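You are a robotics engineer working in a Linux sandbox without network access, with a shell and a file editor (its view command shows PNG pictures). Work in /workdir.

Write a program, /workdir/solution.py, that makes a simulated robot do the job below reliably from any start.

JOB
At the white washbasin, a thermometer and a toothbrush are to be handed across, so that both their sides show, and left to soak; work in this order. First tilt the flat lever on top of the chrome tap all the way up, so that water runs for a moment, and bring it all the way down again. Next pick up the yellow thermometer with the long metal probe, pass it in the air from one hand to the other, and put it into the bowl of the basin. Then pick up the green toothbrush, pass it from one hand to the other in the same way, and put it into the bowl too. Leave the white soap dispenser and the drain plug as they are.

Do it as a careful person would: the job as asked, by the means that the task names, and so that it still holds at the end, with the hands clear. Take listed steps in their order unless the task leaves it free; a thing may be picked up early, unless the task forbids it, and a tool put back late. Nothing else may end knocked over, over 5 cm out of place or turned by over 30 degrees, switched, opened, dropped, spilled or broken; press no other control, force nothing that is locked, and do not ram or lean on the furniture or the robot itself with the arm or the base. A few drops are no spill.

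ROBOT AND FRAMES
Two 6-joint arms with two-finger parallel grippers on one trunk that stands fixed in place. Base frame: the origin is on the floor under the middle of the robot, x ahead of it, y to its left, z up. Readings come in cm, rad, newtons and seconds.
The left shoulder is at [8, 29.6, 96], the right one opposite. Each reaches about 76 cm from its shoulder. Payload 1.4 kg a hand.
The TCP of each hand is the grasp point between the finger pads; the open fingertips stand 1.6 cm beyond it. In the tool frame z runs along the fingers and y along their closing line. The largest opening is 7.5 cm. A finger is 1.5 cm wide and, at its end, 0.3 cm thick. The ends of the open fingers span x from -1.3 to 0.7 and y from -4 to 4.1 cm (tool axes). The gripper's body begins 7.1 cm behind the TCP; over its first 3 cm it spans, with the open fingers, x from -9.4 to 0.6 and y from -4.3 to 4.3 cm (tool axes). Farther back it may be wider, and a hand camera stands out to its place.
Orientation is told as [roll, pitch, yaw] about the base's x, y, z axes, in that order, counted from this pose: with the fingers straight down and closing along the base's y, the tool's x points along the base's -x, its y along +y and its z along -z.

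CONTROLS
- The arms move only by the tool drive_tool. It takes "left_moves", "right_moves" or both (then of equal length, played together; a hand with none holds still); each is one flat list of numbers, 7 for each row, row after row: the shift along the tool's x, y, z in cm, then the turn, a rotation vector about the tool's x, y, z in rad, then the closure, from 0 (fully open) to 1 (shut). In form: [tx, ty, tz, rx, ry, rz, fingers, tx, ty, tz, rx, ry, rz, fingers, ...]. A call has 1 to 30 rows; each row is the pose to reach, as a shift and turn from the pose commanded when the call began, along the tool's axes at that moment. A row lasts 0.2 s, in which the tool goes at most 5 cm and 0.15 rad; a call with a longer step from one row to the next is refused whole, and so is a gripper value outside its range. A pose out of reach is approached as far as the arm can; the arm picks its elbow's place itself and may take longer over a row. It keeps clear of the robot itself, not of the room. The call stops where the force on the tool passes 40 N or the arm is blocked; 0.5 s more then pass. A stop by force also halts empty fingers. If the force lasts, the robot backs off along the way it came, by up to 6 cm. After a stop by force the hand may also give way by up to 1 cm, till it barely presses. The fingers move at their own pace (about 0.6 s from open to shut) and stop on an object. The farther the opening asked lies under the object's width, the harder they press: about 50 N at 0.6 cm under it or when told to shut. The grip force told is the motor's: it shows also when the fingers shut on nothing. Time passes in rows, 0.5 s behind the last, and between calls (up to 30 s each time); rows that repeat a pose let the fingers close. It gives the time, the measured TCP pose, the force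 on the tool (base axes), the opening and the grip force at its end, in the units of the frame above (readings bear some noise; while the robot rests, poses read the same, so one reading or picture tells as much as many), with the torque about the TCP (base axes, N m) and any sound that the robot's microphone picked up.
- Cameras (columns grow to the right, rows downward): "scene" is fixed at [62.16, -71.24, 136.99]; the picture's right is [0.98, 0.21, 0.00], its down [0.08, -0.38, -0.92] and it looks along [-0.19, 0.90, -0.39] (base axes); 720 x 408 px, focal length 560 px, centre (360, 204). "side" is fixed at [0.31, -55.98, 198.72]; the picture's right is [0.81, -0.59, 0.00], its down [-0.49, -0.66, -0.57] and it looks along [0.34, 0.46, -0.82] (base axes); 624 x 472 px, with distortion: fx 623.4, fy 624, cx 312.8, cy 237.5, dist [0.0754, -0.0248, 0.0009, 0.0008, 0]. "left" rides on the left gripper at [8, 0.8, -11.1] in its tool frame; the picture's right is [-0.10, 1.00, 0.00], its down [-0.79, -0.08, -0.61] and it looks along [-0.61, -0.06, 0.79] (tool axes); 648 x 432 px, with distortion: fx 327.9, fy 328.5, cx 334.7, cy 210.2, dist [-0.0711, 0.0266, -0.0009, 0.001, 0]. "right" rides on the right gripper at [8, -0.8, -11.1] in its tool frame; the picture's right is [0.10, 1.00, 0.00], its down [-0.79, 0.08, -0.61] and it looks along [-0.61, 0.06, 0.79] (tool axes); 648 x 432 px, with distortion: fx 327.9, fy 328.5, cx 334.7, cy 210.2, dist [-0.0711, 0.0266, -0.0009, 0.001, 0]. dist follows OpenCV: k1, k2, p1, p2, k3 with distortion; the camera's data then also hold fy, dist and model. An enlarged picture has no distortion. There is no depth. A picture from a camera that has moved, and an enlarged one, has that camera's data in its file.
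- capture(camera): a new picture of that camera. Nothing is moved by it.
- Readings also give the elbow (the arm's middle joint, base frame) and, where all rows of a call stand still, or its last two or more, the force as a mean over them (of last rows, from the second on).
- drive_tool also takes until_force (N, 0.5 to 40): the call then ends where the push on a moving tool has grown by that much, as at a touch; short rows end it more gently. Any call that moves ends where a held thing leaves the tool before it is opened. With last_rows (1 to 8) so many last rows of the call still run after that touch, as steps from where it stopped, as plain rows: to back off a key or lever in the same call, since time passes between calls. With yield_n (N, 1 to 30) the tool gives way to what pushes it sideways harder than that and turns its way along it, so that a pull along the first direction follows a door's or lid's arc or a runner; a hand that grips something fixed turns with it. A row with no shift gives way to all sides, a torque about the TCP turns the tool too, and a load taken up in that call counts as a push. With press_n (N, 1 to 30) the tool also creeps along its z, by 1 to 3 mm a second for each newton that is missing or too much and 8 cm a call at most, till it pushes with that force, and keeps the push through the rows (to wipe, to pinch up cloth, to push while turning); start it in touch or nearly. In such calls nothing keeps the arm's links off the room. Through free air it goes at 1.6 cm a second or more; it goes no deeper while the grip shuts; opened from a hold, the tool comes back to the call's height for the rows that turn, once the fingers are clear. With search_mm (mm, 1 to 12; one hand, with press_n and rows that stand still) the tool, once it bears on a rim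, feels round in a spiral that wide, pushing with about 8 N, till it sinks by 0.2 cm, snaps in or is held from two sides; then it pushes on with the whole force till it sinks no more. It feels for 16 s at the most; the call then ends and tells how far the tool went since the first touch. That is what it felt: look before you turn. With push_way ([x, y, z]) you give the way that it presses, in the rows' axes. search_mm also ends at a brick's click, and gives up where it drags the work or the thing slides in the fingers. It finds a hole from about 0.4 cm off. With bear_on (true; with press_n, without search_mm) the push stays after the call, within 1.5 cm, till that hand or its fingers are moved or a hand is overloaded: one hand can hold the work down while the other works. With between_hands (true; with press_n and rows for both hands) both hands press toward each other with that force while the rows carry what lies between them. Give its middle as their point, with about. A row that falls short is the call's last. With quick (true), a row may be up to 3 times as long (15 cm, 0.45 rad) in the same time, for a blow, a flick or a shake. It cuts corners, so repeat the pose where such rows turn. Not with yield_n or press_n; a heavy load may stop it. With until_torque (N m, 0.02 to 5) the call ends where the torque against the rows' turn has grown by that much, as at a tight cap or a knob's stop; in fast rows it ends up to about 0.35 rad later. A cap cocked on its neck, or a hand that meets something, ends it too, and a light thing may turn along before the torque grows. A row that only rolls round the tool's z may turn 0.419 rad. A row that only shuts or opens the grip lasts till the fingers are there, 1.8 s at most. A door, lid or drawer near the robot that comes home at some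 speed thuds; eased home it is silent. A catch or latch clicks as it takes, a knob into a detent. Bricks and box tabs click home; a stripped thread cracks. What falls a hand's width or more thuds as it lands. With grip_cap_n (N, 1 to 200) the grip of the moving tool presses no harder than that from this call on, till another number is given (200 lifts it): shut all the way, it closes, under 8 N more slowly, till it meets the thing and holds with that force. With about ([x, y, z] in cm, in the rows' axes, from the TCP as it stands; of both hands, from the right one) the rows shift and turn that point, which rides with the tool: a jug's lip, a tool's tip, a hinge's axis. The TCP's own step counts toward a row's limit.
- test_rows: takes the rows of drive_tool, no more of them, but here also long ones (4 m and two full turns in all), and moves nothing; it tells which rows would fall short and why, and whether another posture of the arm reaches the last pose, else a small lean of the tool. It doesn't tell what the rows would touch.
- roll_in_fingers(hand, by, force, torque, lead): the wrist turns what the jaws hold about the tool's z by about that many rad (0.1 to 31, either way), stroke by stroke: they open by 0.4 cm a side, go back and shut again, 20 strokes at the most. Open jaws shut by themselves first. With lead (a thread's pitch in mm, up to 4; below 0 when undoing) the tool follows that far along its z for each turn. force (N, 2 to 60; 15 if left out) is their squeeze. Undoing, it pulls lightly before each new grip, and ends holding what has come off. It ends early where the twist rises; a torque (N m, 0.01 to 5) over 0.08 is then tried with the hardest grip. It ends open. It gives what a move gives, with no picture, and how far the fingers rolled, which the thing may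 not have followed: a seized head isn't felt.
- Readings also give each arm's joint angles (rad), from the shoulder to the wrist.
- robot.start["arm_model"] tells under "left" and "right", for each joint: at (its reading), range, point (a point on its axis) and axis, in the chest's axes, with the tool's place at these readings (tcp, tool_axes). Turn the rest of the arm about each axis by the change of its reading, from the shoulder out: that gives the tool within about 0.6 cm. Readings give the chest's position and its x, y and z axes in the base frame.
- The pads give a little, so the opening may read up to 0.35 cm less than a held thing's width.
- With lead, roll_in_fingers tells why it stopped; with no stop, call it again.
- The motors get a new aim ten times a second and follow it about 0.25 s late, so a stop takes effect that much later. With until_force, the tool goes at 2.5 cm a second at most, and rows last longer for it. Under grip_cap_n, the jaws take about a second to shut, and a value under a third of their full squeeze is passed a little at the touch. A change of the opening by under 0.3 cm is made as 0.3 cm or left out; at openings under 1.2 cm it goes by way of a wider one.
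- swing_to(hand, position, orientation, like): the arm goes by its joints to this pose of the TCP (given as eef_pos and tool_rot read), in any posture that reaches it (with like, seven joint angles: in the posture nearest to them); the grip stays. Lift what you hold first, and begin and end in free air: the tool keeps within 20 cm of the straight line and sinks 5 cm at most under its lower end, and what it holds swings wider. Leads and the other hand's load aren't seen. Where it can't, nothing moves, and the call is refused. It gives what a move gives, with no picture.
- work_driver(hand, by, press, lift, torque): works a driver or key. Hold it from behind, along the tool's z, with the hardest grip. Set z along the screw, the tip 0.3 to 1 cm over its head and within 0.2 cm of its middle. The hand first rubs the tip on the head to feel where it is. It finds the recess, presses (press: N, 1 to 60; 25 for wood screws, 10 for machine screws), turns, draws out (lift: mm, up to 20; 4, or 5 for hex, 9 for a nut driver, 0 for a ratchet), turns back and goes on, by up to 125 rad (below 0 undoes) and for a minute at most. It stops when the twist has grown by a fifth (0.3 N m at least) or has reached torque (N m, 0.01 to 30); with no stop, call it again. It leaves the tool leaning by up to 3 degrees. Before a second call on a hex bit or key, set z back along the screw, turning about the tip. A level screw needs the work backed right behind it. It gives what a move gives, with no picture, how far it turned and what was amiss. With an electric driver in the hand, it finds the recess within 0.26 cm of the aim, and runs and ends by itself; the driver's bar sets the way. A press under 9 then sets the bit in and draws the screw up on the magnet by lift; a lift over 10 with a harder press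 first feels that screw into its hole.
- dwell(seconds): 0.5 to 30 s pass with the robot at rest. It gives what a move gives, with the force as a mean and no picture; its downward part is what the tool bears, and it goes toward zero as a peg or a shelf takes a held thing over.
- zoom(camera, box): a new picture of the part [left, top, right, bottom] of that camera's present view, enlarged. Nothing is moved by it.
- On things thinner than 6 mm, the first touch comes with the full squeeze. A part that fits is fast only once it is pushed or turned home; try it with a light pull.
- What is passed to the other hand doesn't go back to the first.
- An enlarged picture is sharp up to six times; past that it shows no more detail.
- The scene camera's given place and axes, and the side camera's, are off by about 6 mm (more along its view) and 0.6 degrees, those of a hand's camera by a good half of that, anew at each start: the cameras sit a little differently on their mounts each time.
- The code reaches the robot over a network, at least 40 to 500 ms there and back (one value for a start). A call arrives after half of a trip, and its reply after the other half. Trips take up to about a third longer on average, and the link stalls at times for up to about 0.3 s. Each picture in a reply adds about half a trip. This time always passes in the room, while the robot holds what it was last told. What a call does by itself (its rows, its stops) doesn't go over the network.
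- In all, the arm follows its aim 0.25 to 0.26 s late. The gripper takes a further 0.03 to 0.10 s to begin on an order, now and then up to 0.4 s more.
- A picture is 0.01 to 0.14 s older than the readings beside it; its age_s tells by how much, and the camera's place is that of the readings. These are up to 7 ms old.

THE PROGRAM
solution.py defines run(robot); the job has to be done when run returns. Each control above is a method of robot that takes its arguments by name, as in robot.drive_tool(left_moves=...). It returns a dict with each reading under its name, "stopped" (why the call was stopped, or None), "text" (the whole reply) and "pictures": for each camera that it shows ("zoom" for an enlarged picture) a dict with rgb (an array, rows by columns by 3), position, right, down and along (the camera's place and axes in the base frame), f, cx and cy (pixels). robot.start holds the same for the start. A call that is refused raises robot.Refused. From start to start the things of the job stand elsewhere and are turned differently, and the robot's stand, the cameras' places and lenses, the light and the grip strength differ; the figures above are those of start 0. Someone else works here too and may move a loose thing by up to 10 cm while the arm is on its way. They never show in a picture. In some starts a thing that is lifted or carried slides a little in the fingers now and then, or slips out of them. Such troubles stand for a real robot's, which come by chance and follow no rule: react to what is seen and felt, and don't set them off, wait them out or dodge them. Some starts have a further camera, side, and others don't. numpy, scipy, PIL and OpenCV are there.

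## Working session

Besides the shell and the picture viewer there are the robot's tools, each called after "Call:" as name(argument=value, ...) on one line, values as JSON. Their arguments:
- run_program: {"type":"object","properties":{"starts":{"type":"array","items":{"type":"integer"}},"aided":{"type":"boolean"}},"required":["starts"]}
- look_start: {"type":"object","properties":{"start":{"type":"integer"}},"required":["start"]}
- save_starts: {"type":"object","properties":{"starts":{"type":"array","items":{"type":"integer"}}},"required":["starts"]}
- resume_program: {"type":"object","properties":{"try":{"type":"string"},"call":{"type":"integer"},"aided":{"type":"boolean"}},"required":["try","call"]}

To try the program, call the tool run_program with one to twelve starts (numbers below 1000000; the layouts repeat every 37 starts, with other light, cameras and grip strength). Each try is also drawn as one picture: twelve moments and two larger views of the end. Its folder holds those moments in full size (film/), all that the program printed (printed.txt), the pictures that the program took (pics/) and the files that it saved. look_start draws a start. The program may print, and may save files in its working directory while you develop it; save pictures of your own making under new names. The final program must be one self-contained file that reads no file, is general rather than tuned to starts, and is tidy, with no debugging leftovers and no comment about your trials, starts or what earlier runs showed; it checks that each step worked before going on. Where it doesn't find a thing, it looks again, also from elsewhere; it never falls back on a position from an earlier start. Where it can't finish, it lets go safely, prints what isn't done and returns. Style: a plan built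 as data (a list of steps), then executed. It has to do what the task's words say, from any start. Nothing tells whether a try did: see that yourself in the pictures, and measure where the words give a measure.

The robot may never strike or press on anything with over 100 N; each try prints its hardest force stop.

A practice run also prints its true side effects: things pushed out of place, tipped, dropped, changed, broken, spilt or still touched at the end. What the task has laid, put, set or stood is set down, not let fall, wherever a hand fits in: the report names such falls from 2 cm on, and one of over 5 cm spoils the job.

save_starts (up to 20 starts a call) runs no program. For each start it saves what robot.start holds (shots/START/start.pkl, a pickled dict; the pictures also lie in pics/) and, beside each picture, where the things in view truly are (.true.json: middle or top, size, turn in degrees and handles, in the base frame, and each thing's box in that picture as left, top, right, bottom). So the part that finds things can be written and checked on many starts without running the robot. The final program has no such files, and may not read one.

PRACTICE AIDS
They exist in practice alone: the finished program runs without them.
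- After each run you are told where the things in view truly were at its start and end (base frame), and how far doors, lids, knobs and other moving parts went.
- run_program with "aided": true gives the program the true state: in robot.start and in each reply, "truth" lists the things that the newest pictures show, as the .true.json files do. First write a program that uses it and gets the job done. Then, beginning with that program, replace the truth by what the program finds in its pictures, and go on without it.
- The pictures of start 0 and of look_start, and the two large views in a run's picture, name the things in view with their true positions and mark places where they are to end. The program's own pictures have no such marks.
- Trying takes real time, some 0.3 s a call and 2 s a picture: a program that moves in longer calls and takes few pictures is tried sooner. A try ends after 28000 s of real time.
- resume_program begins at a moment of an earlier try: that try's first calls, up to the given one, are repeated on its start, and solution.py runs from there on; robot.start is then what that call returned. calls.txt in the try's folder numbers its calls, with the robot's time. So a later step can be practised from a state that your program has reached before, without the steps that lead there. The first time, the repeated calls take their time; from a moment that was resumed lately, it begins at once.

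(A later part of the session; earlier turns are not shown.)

Call:
run_program(starts=[240,241,242,243,244,245,246,247,248,249,250,251])

```text
start 240: the program ran to its end; ended at 278 s after 111 calls; force stops 0; side effects: none; picture: runs/021_start240/film.png
truly, at the start (base frame, cm): basin tap lever middle [65.4, 1.8, 100.6], turned to -0.0 degrees (shut 0.0, open 28.0); bath thermometer middle [57.7, 13.0, 86.3], turned 135.0 degrees; washbasin middle [55.2, -8.9, 79.8], turned 45.0 degrees; toothbrush middle [59.0, 6.5, 86.6], turned -48.0 degrees; toilet roll middle [38.9, 28.3, 67.7], turned 45.0 degrees; washstand upper drawer middle [46.8, -17.2, 67.9], slid to 0.0 (shut 0.0, open 26.0); flush plate small button middle [31.8, 43.7, 103.8], slid to -0.0 (shut 0.0, open 0.3); pop-up plug middle [55.5, -11.0, 77.7], slid to 0.0 (shut 0.0, open 1.4); bath thermometer button middle [63.4, 7.4, 87.3], slid to -0.0 (shut 0.0, open 0.3); flush plate large button middle [24.9, 50.5, 103.8], slid to -0.0 (shut 0.0, open 0.3); basin tap collar middle [66.6, 3.0, 98.9], turned to -0.0 degrees (shut -45.0, open 45.0)
truly, at the end (base frame, cm): basin tap lever middle [65.4, 1.8, 100.6], turned to 0.0 degrees (shut 0.0, open 28.0); bath thermometer middle [49.5, -14.7, 76.8], turned -59.0 degrees; washbasin middle [55.2, -8.9, 79.8], turned 45.0 degrees; toothbrush middle [58.4, -7.5, 76.7], turned -44.0 degrees; flush plate small button middle [31.8, 43.7, 103.8], slid to -0.0 (shut 0.0, open 0.3); toilet roll middle [38.9, 28.3, 67.7], turned 45.0 degrees; flush plate large button middle [24.9, 50.5, 103.8], slid to -0.0 (shut 0.0, open 0.3); pop-up plug middle [55.5, -11.0, 77.6], slid to 0.01 (shut 0.0, open 1.4); bath thermometer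 button middle [45.4, -7.8, 76.1], slid to -0.0 (shut 0.0, open 0.3); basin tap collar middle [66.6, 3.0, 98.9], turned to 0.2 degrees (shut -45.0, open 45.0); washstand upper drawer middle [46.8, -17.2, 67.9], slid to 0.0 (shut 0.0, open 26.0); white hand soap dispenser pump middle [87.3, -15.0, 102.7], slid to -0.0 (shut 0.0, open 1.4)
truly, parts that move: basin tap lever turns from 0 (shut) to 28 (open) degrees: -0 at the start, -0 to 28 on the way, 0 at the end; washstand upper drawer slides from 0 (shut) to 260 (open) mm: 0 at the start, 0 to 0 on the way, 0 at the end; flush plate small button slides from 0 (shut) to 3 (open) mm: -0 at the start, -0 to -0 on the way, -0 at the end; pop-up plug slides from 0 (shut) to 14 (open) mm: 0 at the start, 0 to 0.1 on the way, 0.1 at the end; bath thermometer button slides from 0 (shut) to 3 (open) mm: -0 at the start, -0 to -0 on the way, -0 at the end; flush plate large button slides from 0 (shut) to 3 (open) mm: -0 at the start, -0 to -0 on the way, -0 at the end; basin tap collar turns from -45 (shut) to 45 (open) degrees: -0 at the start, -0 to 0.2 on the way, 0.2 at the end; white hand soap dispenser pump slides from 0 (shut) to 14 (open) mm: -0 at the start, -0 to -0 on the way, -0 at the end

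start 241: the program ran to its end; ended at 271 s after 90 calls; force stops 0; side effects: none; picture: runs/021_start241/film.png
truly, at the start (base frame, cm): basin tap lever middle [68.9, -1.8, 100.6], turned to -0.0 degrees (shut 0.0, open 28.0); bath thermometer middle [63.9, 9.7, 86.3], turned -46.0 degrees; washbasin middle [58.8, -12.4, 79.8], turned 45.0 degrees; toothbrush middle [58.6, 7.2, 86.6], turned 136.0 degrees; bath thermometer button middle [58.3, 15.4, 87.2], slid to -0.0 (shut 0.0, open 0.3); toilet roll middle [42.4, 24.7, 67.7], turned 45.0 degrees; flush plate small button middle [35.3, 40.1, 103.8], slid to -0.0 (shut 0.0, open 0.3); washstand upper drawer middle [50.3, -20.8, 67.9], slid to 0.0 (shut 0.0, open 26.0); pop-up plug middle [59.0, -14.5, 77.7], slid to 0.0 (shut 0.0, open 1.4); flush plate large button middle [28.5, 47.0, 103.8], slid to -0.0 (shut 0.0, open 0.3); basin tap collar middle [70.1, -0.6, 98.9], turned to -0.0 degrees (shut -45.0, open 45.0)
truly, at the end (base frame, cm): basin tap lever middle [68.9, -1.8, 100.6], turned to -0.0 degrees (shut 0.0, open 28.0); bath thermometer middle [53.0, -18.4, 76.8], turned -30.0 degrees; washbasin middle [58.8, -12.4, 79.8], turned 45.0 degrees; toothbrush middle [52.5, -21.1, 77.0], turned 145.0 degrees; flush plate small button middle [35.3, 40.1, 103.8], slid to -0.0 (shut 0.0, open 0.3); toilet roll middle [42.4, 24.7, 67.7], turned 45.0 degrees; bath thermometer button middle [46.0, -14.3, 76.4], slid to -0.0 (shut 0.0, open 0.3); flush plate large button middle [28.5, 47.0, 103.8], slid to -0.0 (shut 0.0, open 0.3); pop-up plug middle [59.0, -14.5, 77.6], slid to 0.0 (shut 0.0, open 1.4); basin tap collar middle [70.1, -0.6, 98.9], turned to 0.3 degrees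 (shut -45.0, open 45.0); washstand upper drawer middle [50.3, -20.8, 67.9], slid to 0.0 (shut 0.0, open 26.0); white hand soap dispenser pump middle [88.1, -15.3, 102.7], slid to -0.0 (shut 0.0, open 1.4); hand soap dispenser middle [87.3, -14.9, 92.9], turned 45.0 degrees
truly, parts that move: basin tap lever turns from 0 (shut) to 28 (open) degrees: -0 at the start, -0 to 28 on the way, -0 at the end; bath thermometer button slides from 0 (shut) to 3 (open) mm: -0 at the start, -0 to -0 on the way, -0 at the end; flush plate small button slides from 0 (shut) to 3 (open) mm: -0 at the start, -0 to -0 on the way, -0 at the end; washstand upper drawer slides from 0 (shut) to 260 (open) mm: 0 at the start, 0 to 0 on the way, 0 at the end; pop-up plug slides from 0 (shut) to 14 (open) mm: 0 at the start, 0 to 0 on the way, 0 at the end; flush plate large button slides from 0 (shut) to 3 (open) mm: -0 at the start, -0 to -0 on the way, -0 at the end; basin tap collar turns from -45 (shut) to 45 (open) degrees: -0 at the start, -0 to 0.3 on the way, 0.3 at the end; white hand soap dispenser pump slides from 0 (shut) to 14 (open) mm: -0 at the start, -0 to -0 on the way, -0 at the end

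start 242: the program ran to its end; ended at 240 s after 88 calls; force stops 0; side effects: none; picture: runs/021_start242/film.png
truly, at the start (base frame, cm): basin tap lever middle [65.4, 1.8, 100.6], turned to -0.0 degrees (shut 0.0, open 28.0); bath thermometer middle [55.6, 17.1, 86.3], turned -36.0 degrees; washbasin middle [55.2, -8.9, 79.8], turned 45.0 degrees; toothbrush middle [48.3, 14.7, 86.6], turned 135.0 degrees; bath thermometer button middle [49.1, 21.8, 87.3], slid to -0.0 (shut 0.0, open 0.3); toilet roll middle [38.9, 28.3, 67.7], turned 45.0 degrees; washstand upper drawer middle [46.8, -17.2, 67.9], slid to 0.0 (shut 0.0, open 26.0); flush plate small button middle [31.8, 43.7, 103.8], slid to -0.0 (shut 0.0, open 0.3); pop-up plug middle [55.5, -11.0, 77.7], slid to 0.0 (shut 0.0, open 1.4); flush plate large button middle [24.9, 50.5, 103.8], slid to -0.0 (shut 0.0, open 0.3); basin tap collar middle [66.6, 3.0, 98.9], turned to -0.0 degrees (shut -45.0, open 45.0)
truly, at the end (base frame, cm): basin tap lever middle [65.4, 1.8, 100.6], turned to -0.0 degrees (shut 0.0, open 28.0); bath thermometer middle [48.0, -13.6, 76.8], turned -44.0 degrees; washbasin middle [55.2, -8.9, 79.8], turned 45.0 degrees; toothbrush middle [48.0, -16.6, 76.8], turned 137.0 degrees; flush plate small button middle [31.8, 43.7, 103.8], slid to -0.0 (shut 0.0, open 0.3); toilet roll middle [38.9, 28.3, 67.7], turned 45.0 degrees; flush plate large button middle [24.9, 50.5, 103.8], slid to -0.0 (shut 0.0, open 0.3); bath thermometer button middle [42.2, -8.0, 76.3], slid to -0.0 (shut 0.0, open 0.3); pop-up plug middle [55.5, -11.0, 77.6], slid to 0.0 (shut 0.0, open 1.4); basin tap collar middle [66.6, 3.0, 98.9], turned to 0.1 degrees (shut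 -45.0, open 45.0); washstand upper drawer middle [46.8, -17.2, 67.9], slid to 0.0 (shut 0.0, open 26.0); white hand soap dispenser pump middle [81.4, -8.6, 102.7], slid to -0.0 (shut 0.0, open 1.4); hand soap dispenser middle [80.5, -8.1, 92.9], turned 45.0 degrees
truly, parts that move: basin tap lever turns from 0 (shut) to 28 (open) degrees: -0 at the start, -0 to 28 on the way, -0 at the end; bath thermometer button slides from 0 (shut) to 3 (open) mm: -0 at the start, -0 to 0.1 on the way, -0 at the end; washstand upper drawer slides from 0 (shut) to 260 (open) mm: 0 at the start, 0 to 0 on the way, 0 at the end; flush plate small button slides from 0 (shut) to 3 (open) mm: -0 at the start, -0 to -0 on the way, -0 at the end; pop-up plug slides from 0 (shut) to 14 (open) mm: 0 at the start, 0 to 0 on the way, 0 at the end; flush plate large button slides from 0 (shut) to 3 (open) mm: -0 at the start, -0 to -0 on the way, -0 at the end; basin tap collar turns from -45 (shut) to 45 (open) degrees: -0 at the start, -0 to 0.1 on the way, 0.1 at the end; white hand soap dispenser pump slides from 0 (shut) to 14 (open) mm: -0 at the start, -0 to -0 on the way, -0 at the end

start 243: the program ran to its end; ended at 258 s after 93 calls; force stops 0; side effects: none; picture: runs/021_start243/film.png
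truly, at the start (base frame, cm): basin tap lever middle [68.9, -1.8, 100.6], turned to -0.0 degrees (shut 0.0, open 28.0); bath thermometer middle [60.9, 9.8, 86.3], turned 135.0 degrees; washbasin middle [58.8, -12.4, 79.8], turned 45.0 degrees; toothbrush middle [57.5, 5.4, 86.6], turned 135.0 degrees; toilet roll middle [42.4, 24.7, 67.7], turned 45.0 degrees; flush plate small button middle [35.3, 40.1, 103.8], slid to -0.0 (shut 0.0, open 0.3); washstand upper drawer middle [50.3, -20.8, 67.9], slid to 0.0 (shut 0.0, open 26.0); pop-up plug middle [59.0, -14.5, 77.7], slid to 0.0 (shut 0.0, open 1.4); flush plate large button middle [28.5, 47.0, 103.8], slid to -0.0 (shut 0.0, open 0.3); bath thermometer button middle [66.6, 4.1, 87.3], slid to -0.0 (shut 0.0, open 0.3); basin tap collar middle [70.1, -0.6, 98.9], turned to -0.0 degrees (shut -45.0, open 45.0)
truly, at the end (base frame, cm): basin tap lever middle [68.9, -1.8, 100.6], turned to 0.0 degrees (shut 0.0, open 28.0); bath thermometer middle [52.5, -18.1, 76.8], turned 135.0 degrees; washbasin middle [58.8, -12.4, 79.8], turned 45.0 degrees; toothbrush middle [49.5, -7.6, 77.2], turned -165.0 degrees; flush plate small button middle [35.3, 40.1, 103.8], slid to -0.0 (shut 0.0, open 0.3); toilet roll middle [42.4, 24.7, 67.7], turned 45.0 degrees; bath thermometer button middle [58.2, -23.9, 76.2], slid to -0.0 (shut 0.0, open 0.3); flush plate large button middle [28.5, 47.0, 103.8], slid to -0.0 (shut 0.0, open 0.3); pop-up plug middle [59.0, -14.5, 77.6], slid to 0.0 (shut 0.0, open 1.4); basin tap collar middle [70.1, -0.6, 98.9], turned to 0.1 degrees (shut -45.0, open 45.0); washstand upper drawer middle [50.3, -20.8, 67.9], slid to 0.0 (shut 0.0, open 26.0); white hand soap dispenser pump middle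 [90.7, -18.4, 102.7], slid to -0.0 (shut 0.0, open 1.4)
truly, parts that move: basin tap lever turns from 0 (shut) to 28 (open) degrees: -0 at the start, -0 to 28 on the way, 0 at the end; flush plate small button slides from 0 (shut) to 3 (open) mm: -0 at the start, -0 to -0 on the way, -0 at the end; washstand upper drawer slides from 0 (shut) to 260 (open) mm: 0 at the start, 0 to 0 on the way, 0 at the end; pop-up plug slides from 0 (shut) to 14 (open) mm: 0 at the start, 0 to 0 on the way, 0 at the end; flush plate large button slides from 0 (shut) to 3 (open) mm: -0 at the start, -0 to -0 on the way, -0 at the end; bath thermometer button slides from 0 (shut) to 3 (open) mm: -0 at the start, -0 to -0 on the way, -0 at the end; basin tap collar turns from -45 (shut) to 45 (open) degrees: -0 at the start, -0 to 0.1 on the way, 0.1 at the end; white hand soap dispenser pump slides from 0 (shut) to 14 (open) mm: -0 at the start, -0 to -0 on the way, -0 at the end

start 244: the program ran to its end; ended at 257 s after 93 calls; force stops 0; side effects: none; picture: runs/021_start244/film.png
truly, at the start (base frame, cm): basin tap lever middle [68.9, -1.8, 100.6], turned to -0.0 degrees (shut 0.0, open 28.0); bath thermometer middle [60.1, 12.0, 86.3], turned -36.0 degrees; washbasin middle [58.8, -12.4, 79.8], turned 45.0 degrees; toothbrush middle [53.1, 11.0, 86.6], turned -44.0 degrees; bath thermometer button middle [53.6, 16.7, 87.3], slid to -0.0 (shut 0.0, open 0.3); toilet roll middle [42.4, 24.7, 67.7], turned 45.0 degrees; flush plate small button middle [35.3, 40.1, 103.8], slid to -0.0 (shut 0.0, open 0.3); washstand upper drawer middle [50.3, -20.8, 67.9], slid to 0.0 (shut 0.0, open 26.0); pop-up plug middle [59.0, -14.5, 77.7], slid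 to 0.0 (shut 0.0, open 1.4); flush plate large button middle [28.5, 47.0, 103.8], slid to -0.0 (shut 0.0, open 0.3); basin tap collar middle [70.1, -0.6, 98.9], turned to -0.0 degrees (shut -45.0, open 45.0)
truly, at the end (base frame, cm): basin tap lever middle [68.9, -1.8, 100.6], turned to -0.0 degrees (shut 0.0, open 28.0); bath thermometer middle [54.5, -19.8, 76.8], turned -31.0 degrees; washbasin middle [58.8, -12.4, 79.8], turned 45.0 degrees; toothbrush middle [53.8, -9.6, 76.6], turned -4.0 degrees; flush plate small button middle [35.3, 40.1, 103.8], slid to -0.0 (shut 0.0, open 0.3); toilet roll middle [42.4, 24.7, 67.7], turned 45.0 degrees; bath thermometer button middle [47.5, -15.8, 76.3], slid to -0.0 (shut 0.0, open 0.3); flush plate large button middle [28.5, 47.0, 103.8], slid to -0.0 (shut 0.0, open 0.3); pop-up plug middle [59.0, -14.5, 77.6], slid to 0.01 (shut 0.0, open 1.4); basin tap collar middle [70.1, -0.6, 98.9], turned to 0.1 degrees (shut -45.0, open 45.0); washstand upper drawer middle [50.3, -20.8, 67.9], slid to 0.0 (shut 0.0, open 26.0); white hand soap dispenser pump middle [88.8, -16.1, 102.7], slid to -0.0 (shut 0.0, open 1.4); hand soap dispenser middle [88.0, -15.6, 92.9], turned 45.0 degrees
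truly, parts that move: basin tap lever turns from 0 (shut) to 28 (open) degrees: -0 at the start, -0 to 28 on the way, -0 at the end; bath thermometer button slides from 0 (shut) to 3 (open) mm: -0 at the start, -0 to -0 on the way, -0 at the end; flush plate small button slides from 0 (shut) to 3 (open) mm: -0 at the start, -0 to -0 on the way, -0 at the end; washstand upper drawer slides from 0 (shut) to 260 (open) mm: 0 at the start, 0 to 0 on the way, 0 at the end; pop-up plug slides from 0 (shut) to 14 (open) mm: 0 at the start, 0 to 0.1 on the way, 0.1 at the end; flush plate large button slides from 0 (shut) to 3 (open) mm: -0 at the start, -0 to -0 on the way, -0 at the end; basin tap collar turns from -45 (shut) to 45 (open) degrees: -0 at the start, -0 to 0.1 on the way, 0.1 at the end; white hand soap dispenser pump slides from 0 (shut) to 14 (open) mm: -0 at the start, -0 to -0 on the way, -0 at the end

start 245: the program ran to its end; ended at 416 s after 170 calls; force stops 0; side effects: toothbrush green on the floor; picture: runs/021_start245/film.png
truly, at the start (base frame, cm): basin tap lever middle [65.4, 1.8, 100.6], turned to -0.0 degrees (shut 0.0, open 28.0); bath thermometer middle [56.0, 12.0, 86.4], turned -48.0 degrees; washbasin middle [55.2, -8.9, 79.8], turned 45.0 degrees; toothbrush middle [42.2, 16.1, 86.5], turned 50.0 degrees; bath thermometer button middle [50.7, 18.0, 87.3], slid to -0.0 (shut 0.0, open 0.3); toilet roll middle [38.9, 28.3, 67.7], turned 45.0 degrees; washstand upper drawer middle [46.8, -17.2, 67.9], slid to 0.0 (shut 0.0, open 26.0); flush plate small button middle [31.8, 43.7, 103.8], slid to -0.0 (shut 0.0, open 0.3); pop-up plug middle [55.5, -11.0, 77.7], slid to 0.0 (shut 0.0, open 1.4);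 flush plate large button middle [24.9, 50.5, 103.8], slid to -0.0 (shut 0.0, open 0.3); basin tap collar middle [66.6, 3.0, 98.9], turned to -0.0 degrees (shut -45.0, open 45.0)
truly, at the end (base frame, cm): basin tap lever middle [65.4, 1.7, 100.6], turned to -0.0 degrees (shut 0.0, open 28.0); bath thermometer middle [50.7, -14.7, 76.7], turned -45.0 degrees; washbasin middle [55.2, -8.9, 79.8], turned 45.0 degrees; toothbrush middle [72.3, -14.9, 0.6], turned -32.0 degrees; flush plate small button middle [31.8, 43.7, 103.8], slid to -0.0 (shut 0.0, open 0.3); toilet roll middle [38.9, 28.3, 67.7], turned 45.0 degrees; bath thermometer button middle [44.9, -9.0, 76.1], slid to -0.0 (shut 0.0, open 0.3); flush plate large button middle [24.9, 50.5, 103.8], slid to -0.0 (shut 0.0, open 0.3); pop-up plug middle [55.5, -11.0, 77.6], slid to 0.01 (shut 0.0, open 1.4); basin tap collar middle [66.6, 3.0, 98.9], turned to 0.3 degrees (shut -45.0, open 45.0); washstand upper drawer middle [46.8, -17.2, 67.9], slid to 0.0 (shut 0.0, open 26.0); white hand soap dispenser pump middle [80.9, -8.1, 102.7], slid to -0.0 (shut 0.0, open 1.4); hand soap dispenser middle [80.1, -7.7, 92.9], turned 45.0 degrees
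truly, parts that move: basin tap lever turns from 0 (shut) to 28 (open) degrees: -0 at the start, -0 to 28 on the way, -0 at the end; bath thermometer button slides from 0 (shut) to 3 (open) mm: -0 at the start, -0 to 1.9 on the way, -0 at the end; washstand upper drawer slides from 0 (shut) to 260 (open) mm: 0 at the start, 0 to 0 on the way, 0 at the end; flush plate small button slides from 0 (shut) to 3 (open) mm: -0 at the start, -0 to -0 on the way, -0 at the end; pop-up plug slides from 0 (shut) to 14 (open) mm: 0 at the start, 0 to 0.1 on the way, 0.1 at the end; flush plate large button slides from 0 (shut) to 3 (open) mm: -0 at the start, -0 to -0 on the way, -0 at the end; basin tap collar turns from -45 (shut) to 45 (open) degrees: -0 at the start, -0 to 0.3 on the way, 0.3 at the end; white hand soap dispenser pump slides from 0 (shut) to 14 (open) mm: -0 at the start, -0 to -0 on the way, -0 at the end
Not done: handing the toothbrush across into the bowl, taking the hands away (the toothbrush wasn't found).

start 246: the program ran to its end; ended at 302 s after 115 calls; force stops 0; side effects: none; picture: runs/021_start246/film.png
truly, at the start (base frame, cm): basin tap lever middle [65.4, 1.8, 100.6], turned to -0.0 degrees (shut 0.0, open 28.0); bath thermometer middle [54.7, 17.4, 86.3], turned 152.0 degrees; washbasin middle [55.2, -8.9, 79.8], turned 45.0 degrees; toothbrush middle [51.2, 11.7, 86.6], turned 135.0 degrees; toilet roll middle [38.9, 28.3, 67.7], turned 45.0 degrees; washstand upper drawer middle [46.8, -17.2, 67.9], slid to 0.0 (shut 0.0, open 26.0); flush plate small button middle [31.8, 43.7, 103.8], slid to -0.0 (shut 0.0, open 0.3); pop-up plug middle [55.5, -11.0, 77.7], slid to 0.0 (shut 0.0, open 1.4);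 flush plate large button middle [24.9, 50.5, 103.8], slid to -0.0 (shut 0.0, open 0.3); basin tap collar middle [66.6, 3.0, 98.9], turned to -0.0 degrees (shut -45.0, open 45.0)
truly, at the end (base frame, cm): basin tap lever middle [65.4, 1.7, 100.6], turned to -0.0 degrees (shut 0.0, open 28.0); bath thermometer middle [50.3, -16.1, 76.8], turned 152.0 degrees; washbasin middle [55.2, -8.9, 79.8], turned 45.0 degrees; toothbrush middle [47.4, -3.7, 77.1], turned -75.0 degrees; flush plate small button middle [31.8, 43.7, 103.8], slid to -0.0 (shut 0.0, open 0.3); pop-up plug middle [55.5, -11.0, 77.6], slid to 0.01 (shut 0.0, open 1.4); flush plate large button middle [24.9, 50.5, 103.8], slid to -0.0 (shut 0.0, open 0.3); basin tap collar middle [66.6, 3.0, 98.9], turned to 0.3 degrees (shut -45.0, open 45.0); washstand upper drawer middle [46.8, -17.2, 67.9], slid to 0.0 (shut 0.0, open 26.0); white hand soap dispenser pump middle [84.3, -11.6, 102.7], slid to -0.0 (shut 0.0, open 1.4); hand soap dispenser middle [83.5, -11.1, 92.9], turned 45.0 degrees
truly, parts that move: basin tap lever turns from 0 (shut) to 28 (open) degrees: -0 at the start, -0 to 28 on the way, -0 at the end; washstand upper drawer slides from 0 (shut) to 260 (open) mm: 0 at the start, 0 to 0 on the way, 0 at the end; flush plate small button slides from 0 (shut) to 3 (open) mm: -0 at the start, -0 to -0 on the way, -0 at the end; pop-up plug slides from 0 (shut) to 14 (open) mm: 0 at the start, 0 to 0.1 on the way, 0.1 at the end; flush plate large button slides from 0 (shut) to 3 (open) mm: -0 at the start, -0 to -0 on the way, -0 at the end; basin tap collar turns from -45 (shut) to 45 (open) degrees: -0 at the start, -0 to 0.3 on the way, 0.3 at the end; white hand soap dispenser pump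 slides from 0 (shut) to 14 (open) mm: -0 at the start, -0 to -0 on the way, -0 at the end; bath thermometer button slides from 0 (shut) to 3 (open) mm: -0 at the start, -0 to -0 on the way, -0 at the end

start 247: the program ran to its end; ended at 267 s after 92 calls; force stops 0; side effects: none; picture: runs/021_start247/film.png
truly, at the start (base frame, cm): basin tap lever middle [68.9, -1.8, 100.6], turned to -0.0 degrees (shut 0.0, open 28.0); bath thermometer middle [60.3, 9.3, 86.4], turned -36.0 degrees; washbasin middle [58.8, -12.4, 79.8], turned 45.0 degrees; toothbrush middle [56.3, 6.7, 86.6], turned 135.0 degrees; bath thermometer button middle [53.8, 14.1, 87.3], slid to -0.0 (shut 0.0, open 0.3); toilet roll middle [42.4, 24.7, 67.7], turned 45.0 degrees; flush plate small button middle [35.3, 40.1, 103.8], slid to -0.0 (shut 0.0, open 0.3); washstand upper drawer middle [50.3, -20.8, 67.9], slid to 0.0 (shut 0.0, open 26.0); pop-up plug middle [59.0, -14.5, 77.7], slid to 0.0 (shut 0.0, open 1.4); flush plate large button middle [28.5, 47.0, 103.8], slid to -0.0 (shut 0.0, open 0.3); basin tap collar middle [70.1, -0.6, 98.9], turned to -0.0 degrees (shut -45.0, open 45.0)
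truly, at the end (base frame, cm): basin tap lever middle [68.9, -1.8, 100.6], turned to 0.0 degrees (shut 0.0, open 28.0); bath thermometer middle [55.5, -20.6, 76.8], turned -43.0 degrees; washbasin middle [58.8, -12.4, 79.8], turned 45.0 degrees; toothbrush middle [50.7, -19.8, 77.0], turned 131.0 degrees; flush plate small button middle [35.3, 40.1, 103.8], slid to -0.0 (shut 0.0, open 0.3); toilet roll middle [42.4, 24.7, 67.7], turned 45.0 degrees; bath thermometer button middle [49.5, -15.1, 76.2], slid to -0.0 (shut 0.0, open 0.3); flush plate large button middle [28.5, 47.0, 103.8], slid to -0.0 (shut 0.0, open 0.3); pop-up plug middle [59.0, -14.5, 77.6], slid to 0.01 (shut 0.0, open 1.4); basin tap collar middle [70.1, -0.6, 98.9], turned to 0.2 degrees (shut -45.0, open 45.0); washstand upper drawer middle [50.3, -20.8, 67.9], slid to 0.0 (shut 0.0, open 26.0); white hand soap dispenser pump middle [89.3, -16.7, 102.7], slid to -0.0 (shut 0.0, open 1.4); hand soap dispenser middle [88.5, -16.2, 92.9], turned 45.0 degrees
truly, parts that move: basin tap lever turns from 0 (shut) to 28 (open) degrees: -0 at the start, -0 to 28 on the way, 0 at the end; bath thermometer button slides from 0 (shut) to 3 (open) mm: -0 at the start, -0 to -0 on the way, -0 at the end; flush plate small button slides from 0 (shut) to 3 (open) mm: -0 at the start, -0 to -0 on the way, -0 at the end; washstand upper drawer slides from 0 (shut) to 260 (open) mm: 0 at the start, 0 to 0 on the way, 0 at the end; pop-up plug slides from 0 (shut) to 14 (open) mm: 0 at the start, 0 to 0.1 on the way, 0.1 at the end; flush plate large button slides from 0 (shut) to 3 (open) mm: -0 at the start, -0 to -0 on the way, -0 at the end; basin tap collar turns from -45 (shut) to 45 (open) degrees: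 -0 at the start, -0 to 0.2 on the way, 0.2 at the end; white hand soap dispenser pump slides from 0 (shut) to 14 (open) mm: -0 at the start, -0 to -0 on the way, -0 at the end

start 248: the program ran to its end; ended at 269 s after 101 calls; force stops 0; side effects: none; picture: runs/021_start248/film.png
truly, at the start (base frame, cm): basin tap lever middle [65.4, 1.8, 100.6], turned to -0.0 degrees (shut 0.0, open 28.0); bath thermometer middle [56.9, 11.9, 86.4], turned -42.0 degrees; washbasin middle [55.2, -8.9, 79.8], turned 45.0 degrees; toothbrush middle [47.8, 15.2, 86.6], turned 135.0 degrees; bath thermometer button middle [50.9, 17.2, 87.3], slid to -0.0 (shut 0.0, open 0.3); toilet roll middle [38.9, 28.3, 67.7], turned 45.0 degrees; washstand upper drawer middle [46.8, -17.2, 67.9], slid to 0.0 (shut 0.0, open 26.0); pop-up plug middle [55.5, -11.0, 77.7], slid to 0.0 (shut 0.0, open 1.4); flush plate small button middle [31.8, 43.7, 103.8], slid to -0.0 (shut 0.0, open 0.3); flush plate large button middle [24.9, 50.5, 103.8], slid to -0.0 (shut 0.0, open 0.3); basin tap collar middle [66.6, 3.0, 98.9], turned to -0.0 degrees (shut -45.0, open 45.0)
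truly, at the end (base frame, cm): basin tap lever middle [65.4, 1.8, 100.6], turned to 0.0 degrees (shut 0.0, open 28.0); bath thermometer middle [50.5, -16.2, 76.8], turned -30.0 degrees; washbasin middle [55.2, -8.9, 79.8], turned 45.0 degrees; toothbrush middle [51.8, -21.3, 77.6], turned 139.0 degrees; flush plate small button middle [31.8, 43.7, 103.8], slid to -0.0 (shut 0.0, open 0.3); toilet roll middle [38.9, 28.3, 67.7], turned 45.0 degrees; bath thermometer button middle [43.5, -12.2, 76.4], slid to -0.0 (shut 0.0, open 0.3); flush plate large button middle [24.9, 50.5, 103.8], slid to -0.0 (shut 0.0, open 0.3); pop-up plug middle [55.5, -11.0, 77.6], slid to 0.01 (shut 0.0, open 1.4); basin tap collar middle [66.6, 3.0, 98.9], turned to 0.0 degrees (shut -45.0, open 45.0); washstand upper drawer middle [46.8, -17.2, 67.9], slid to 0.0 (shut 0.0, open 26.0); white hand soap dispenser pump middle [80.9, -8.1, 102.7], slid to -0.0 (shut 0.0, open 1.4); hand soap dispenser middle [80.1, -7.6, 92.9], turned 45.0 degrees
truly, parts that move: basin tap lever turns from 0 (shut) to 28 (open) degrees: -0 at the start, -0 to 28 on the way, 0 at the end; bath thermometer button slides from 0 (shut) to 3 (open) mm: -0 at the start, -0 to -0 on the way, -0 at the end; washstand upper drawer slides from 0 (shut) to 260 (open) mm: 0 at the start, 0 to 0 on the way, 0 at the end; pop-up plug slides from 0 (shut) to 14 (open) mm: 0 at the start, 0 to 0.1 on the way, 0.1 at the end; flush plate small button slides from 0 (shut) to 3 (open) mm: -0 at the start, -0 to -0 on the way, -0 at the end; flush plate large button slides from 0 (shut) to 3 (open) mm: -0 at the start, -0 to -0 on the way, -0 at the end; basin tap collar turns from -45 (shut) to 45 (open) degrees: -0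 at the start, -0 to -0 on the way, 0 at the end; white hand soap dispenser pump slides from 0 (shut) to 14 (open) mm: -0 at the start, -0 to -0 on the way, -0 at the end

start 249: the program ran to its end; ended at 284 s after 108 calls; force stops 0; side effects: none; picture: runs/021_start249/film.png
truly, at the start (base frame, cm): basin tap lever middle [68.9, -1.8, 100.6], turned to -0.0 degrees (shut 0.0, open 28.0); bath thermometer middle [59.6, 13.7, 86.3], turned -49.0 degrees; washbasin middle [58.8, -12.4, 79.8], turned 45.0 degrees; toothbrush middle [58.7, 5.3, 86.6], turned 143.0 degrees; bath thermometer button middle [54.4, 19.8, 87.2], slid to -0.0 (shut 0.0, open 0.3); toilet roll middle [42.4, 24.7, 67.7], turned 45.0 degrees; flush plate small button middle [35.3, 40.1, 103.8], slid to -0.0 (shut 0.0, open 0.3); washstand upper drawer middle [50.3, -20.8, 67.9], slid to 0.0 (shut 0.0, open 26.0); pop-up plug middle [59.0, -14.5, 77.7], slid to 0.0 (shut 0.0, open 1.4); flush plate large button middle [28.5, 47.0, 103.8], slid to -0.0 (shut 0.0, open 0.3); basin tap collar middle [70.1, -0.6, 98.9], turned to -0.0 degrees (shut -45.0, open 45.0)
truly, at the end (base frame, cm): basin tap lever middle [69.0, -1.8, 100.6], turned to -0.0 degrees (shut 0.0, open 28.0); bath thermometer middle [54.1, -20.0, 76.8], turned -30.0 degrees; washbasin middle [58.8, -12.4, 79.8], turned 45.0 degrees; toothbrush middle [53.2, -22.2, 77.2], turned 146.0 degrees; flush plate small button middle [35.3, 40.1, 103.8], slid to -0.0 (shut 0.0, open 0.3); toilet roll middle [42.4, 24.7, 67.7], turned 45.0 degrees; bath thermometer button middle [47.1, -16.0, 76.4], slid to -0.0 (shut 0.0, open 0.3); flush plate large button middle [28.5, 47.0, 103.8], slid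 to -0.0 (shut 0.0, open 0.3); pop-up plug middle [59.0, -14.5, 77.6], slid to 0.01 (shut 0.0, open 1.4); basin tap collar middle [70.1, -0.6, 98.9], turned to 2.2 degrees (shut -45.0, open 45.0); washstand upper drawer middle [50.3, -20.8, 67.9], slid to 0.0 (shut 0.0, open 26.0); white hand soap dispenser pump middle [90.7, -18.3, 102.7], slid to -0.0 (shut 0.0, open 1.4)
truly, parts that move: basin tap lever turns from 0 (shut) to 28 (open) degrees: -0 at the start, -0 to 28 on the way, -0 at the end; bath thermometer button slides from 0 (shut) to 3 (open) mm: -0 at the start, -0 to -0 on the way, -0 at the end; flush plate small button slides from 0 (shut) to 3 (open) mm: -0 at the start, -0 to -0 on the way, -0 at the end; washstand upper drawer slides from 0 (shut) to 260 (open) mm: 0 at the start, 0 to 0 on the way, 0 at the end; pop-up plug slides from 0 (shut) to 14 (open) mm: 0 at the start, 0 to 0.1 on the way, 0.1 at the end; flush plate large button slides from 0 (shut) to 3 (open) mm: -0 at the start, -0 to -0 on the way, -0 at the end; basin tap collar turns from -45 (shut) to 45 (open) degrees: -0 at the start, -0 to 2.4 on the way, 2.2 at the end; white hand soap dispenser pump slides from 0 (shut) to 14 (open) mm: -0 at the start, -0 to -0 on the way, -0 at the end

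start 250: the program ran to its end; ended at 257 s after 93 calls; force stops 0; side effects: none; picture: runs/021_start250/film.png
truly, at the start (base frame, cm): basin tap lever middle [65.4, 1.8, 100.6], turned to -0.0 degrees (shut 0.0, open 28.0); bath thermometer middle [52.3, 16.9, 86.4], turned 138.0 degrees; washbasin middle [55.2, -8.9, 79.8], turned 45.0 degrees; toothbrush middle [47.9, 15.0, 86.6], turned 135.0 degrees; toilet roll middle [38.9, 28.3, 67.7], turned 45.0 degrees; washstand upper drawer middle [46.8, -17.2, 67.9], slid to 0.0 (shut 0.0, open 26.0); pop-up plug middle [55.5, -11.0, 77.7], slid to 0.0 (shut 0.0, open 1.4); flush plate small button middle [31.8, 43.7, 103.8], slid to -0.0 (shut 0.0, open 0.3); flush plate large button middle [24.9, 50.5, 103.8], slid to -0.0 (shut 0.0, open 0.3); basin tap collar middle [66.6, 3.0, 98.9], turned to -0.0 degrees (shut -45.0, open 45.0)
truly, at the end (base frame, cm): basin tap lever middle [65.4, 1.8, 100.6], turned to -0.0 degrees (shut 0.0, open 28.0); bath thermometer middle [48.4, -14.5, 76.8], turned 136.0 degrees; washbasin middle [55.2, -8.9, 79.8], turned 45.0 degrees; toothbrush middle [44.8, -4.4, 77.3], turned -167.0 degrees; flush plate small button middle [31.8, 43.7, 103.8], slid to -0.0 (shut 0.0, open 0.3); toilet roll middle [38.9, 28.3, 67.7], turned 45.0 degrees; flush plate large button middle [24.9, 50.5, 103.8], slid to -0.0 (shut 0.0, open 0.3); pop-up plug middle [55.5, -11.0, 77.6], slid to 0.01 (shut 0.0, open 1.4); basin tap collar middle [66.6, 3.0, 98.9], turned to -0.0 degrees (shut -45.0, open 45.0); washstand upper drawer middle [46.8, -17.2, 67.9], slid to 0.0 (shut 0.0, open 26.0); white hand soap dispenser pump middle [81.0, -8.2, 102.7], slid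 to -0.0 (shut 0.0, open 1.4); hand soap dispenser middle [80.2, -7.8, 92.9], turned 45.0 degrees
truly, parts that move: basin tap lever turns from 0 (shut) to 28 (open) degrees: -0 at the start, -0 to 28 on the way, -0 at the end; washstand upper drawer slides from 0 (shut) to 260 (open) mm: 0 at the start, 0 to 0 on the way, 0 at the end; pop-up plug slides from 0 (shut) to 14 (open) mm: 0 at the start, 0 to 0.1 on the way, 0.1 at the end; flush plate small button slides from 0 (shut) to 3 (open) mm: -0 at the start, -0 to -0 on the way, -0 at the end; flush plate large button slides from 0 (shut) to 3 (open) mm: -0 at the start, -0 to -0 on the way, -0 at the end; basin tap collar turns from -45 (shut) to 45 (open) degrees: -0 at the start, -0 to 0.2 on the way, -0 at the end; white hand soap dispenser pump slides from 0 (shut) to 14 (open) mm: -0 at the start, -0 to -0 on the way, -0 at the end; bath thermometer button slides from 0 (shut) to 3 (open) mm: -0 at the start, -0 to -0 on the way, -0 at the end

start 251: the program ran to its end; ended at 270 s after 92 calls; force stops 0; side effects: none; picture: runs/021_start251/film.png
truly, at the start (base frame, cm): basin tap lever middle [65.4, 1.8, 100.6], turned to -0.0 degrees (shut 0.0, open 28.0); bath thermometer middle [55.2, 15.5, 86.3], turned 135.0 degrees; washbasin middle [55.2, -8.9, 79.8], turned 45.0 degrees; toothbrush middle [51.8, 11.1, 86.6], turned 135.0 degrees; toilet roll middle [38.9, 28.3, 67.7], turned 45.0 degrees; washstand upper drawer middle [46.8, -17.2, 67.9], slid to 0.0 (shut 0.0, open 26.0); flush plate small button middle [31.8, 43.7, 103.8], slid to -0.0 (shut 0.0, open 0.3); pop-up plug middle [55.5, -11.0, 77.7], slid to 0.0 (shut 0.0, open 1.4); flush plate large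 button middle [24.9, 50.5, 103.8], slid to -0.0 (shut 0.0, open 0.3); basin tap collar middle [66.6, 3.0, 98.9], turned to -0.0 degrees (shut -45.0, open 45.0)
truly, at the end (base frame, cm): basin tap lever middle [65.4, 1.8, 100.6], turned to -0.0 degrees (shut 0.0, open 28.0); bath thermometer middle [48.4, -14.8, 76.8], turned 135.0 degrees; washbasin middle [55.2, -8.9, 79.8], turned 45.0 degrees; toothbrush middle [46.0, -4.0, 77.2], turned -165.0 degrees; flush plate small button middle [31.8, 43.7, 103.8], slid to -0.0 (shut 0.0, open 0.3); flush plate large button middle [24.9, 50.5, 103.8], slid to -0.0 (shut 0.0, open 0.3); pop-up plug middle [55.5, -11.0, 77.6], slid to 0.01 (shut 0.0, open 1.4); basin tap collar middle [66.6, 3.0, 98.9], turned to 0.1 degrees (shut -45.0, open 45.0); washstand upper drawer middle [46.8, -17.2, 67.9], slid to 0.0 (shut 0.0, open 26.0); white hand soap dispenser pump middle [84.9, -12.1, 102.7], slid to -0.0 (shut 0.0, open 1.4); hand soap dispenser middle [84.1, -11.7, 92.9], turned 45.0 degrees
truly, parts that move: basin tap lever turns from 0 (shut) to 28 (open) degrees: -0 at the start, -0 to 28 on the way, -0 at the end; washstand upper drawer slides from 0 (shut) to 260 (open) mm: 0 at the start, 0 to 0 on the way, 0 at the end; flush plate small button slides from 0 (shut) to 3 (open) mm: -0 at the start, -0 to -0 on the way, -0 at the end; pop-up plug slides from 0 (shut) to 14 (open) mm: 0 at the start, 0 to 0.1 on the way, 0.1 at the end; flush plate large button slides from 0 (shut) to 3 (open) mm: -0 at the start, -0 to -0 on the way, -0 at the end; basin tap collar turns from -45 (shut) to 45 (open) degrees: -0 at the start, -0 to 0.2 on the way, 0.1 at the end; white hand soap dispenser pump slides from 0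 (shut) to 14 (open) mm: -0 at the start, -0 to -0 on the way, -0 at the end; bath thermometer button slides from 0 (shut) to 3 (open) mm: -0 at the start, -0 to -0 on the way, -0 at the end
```

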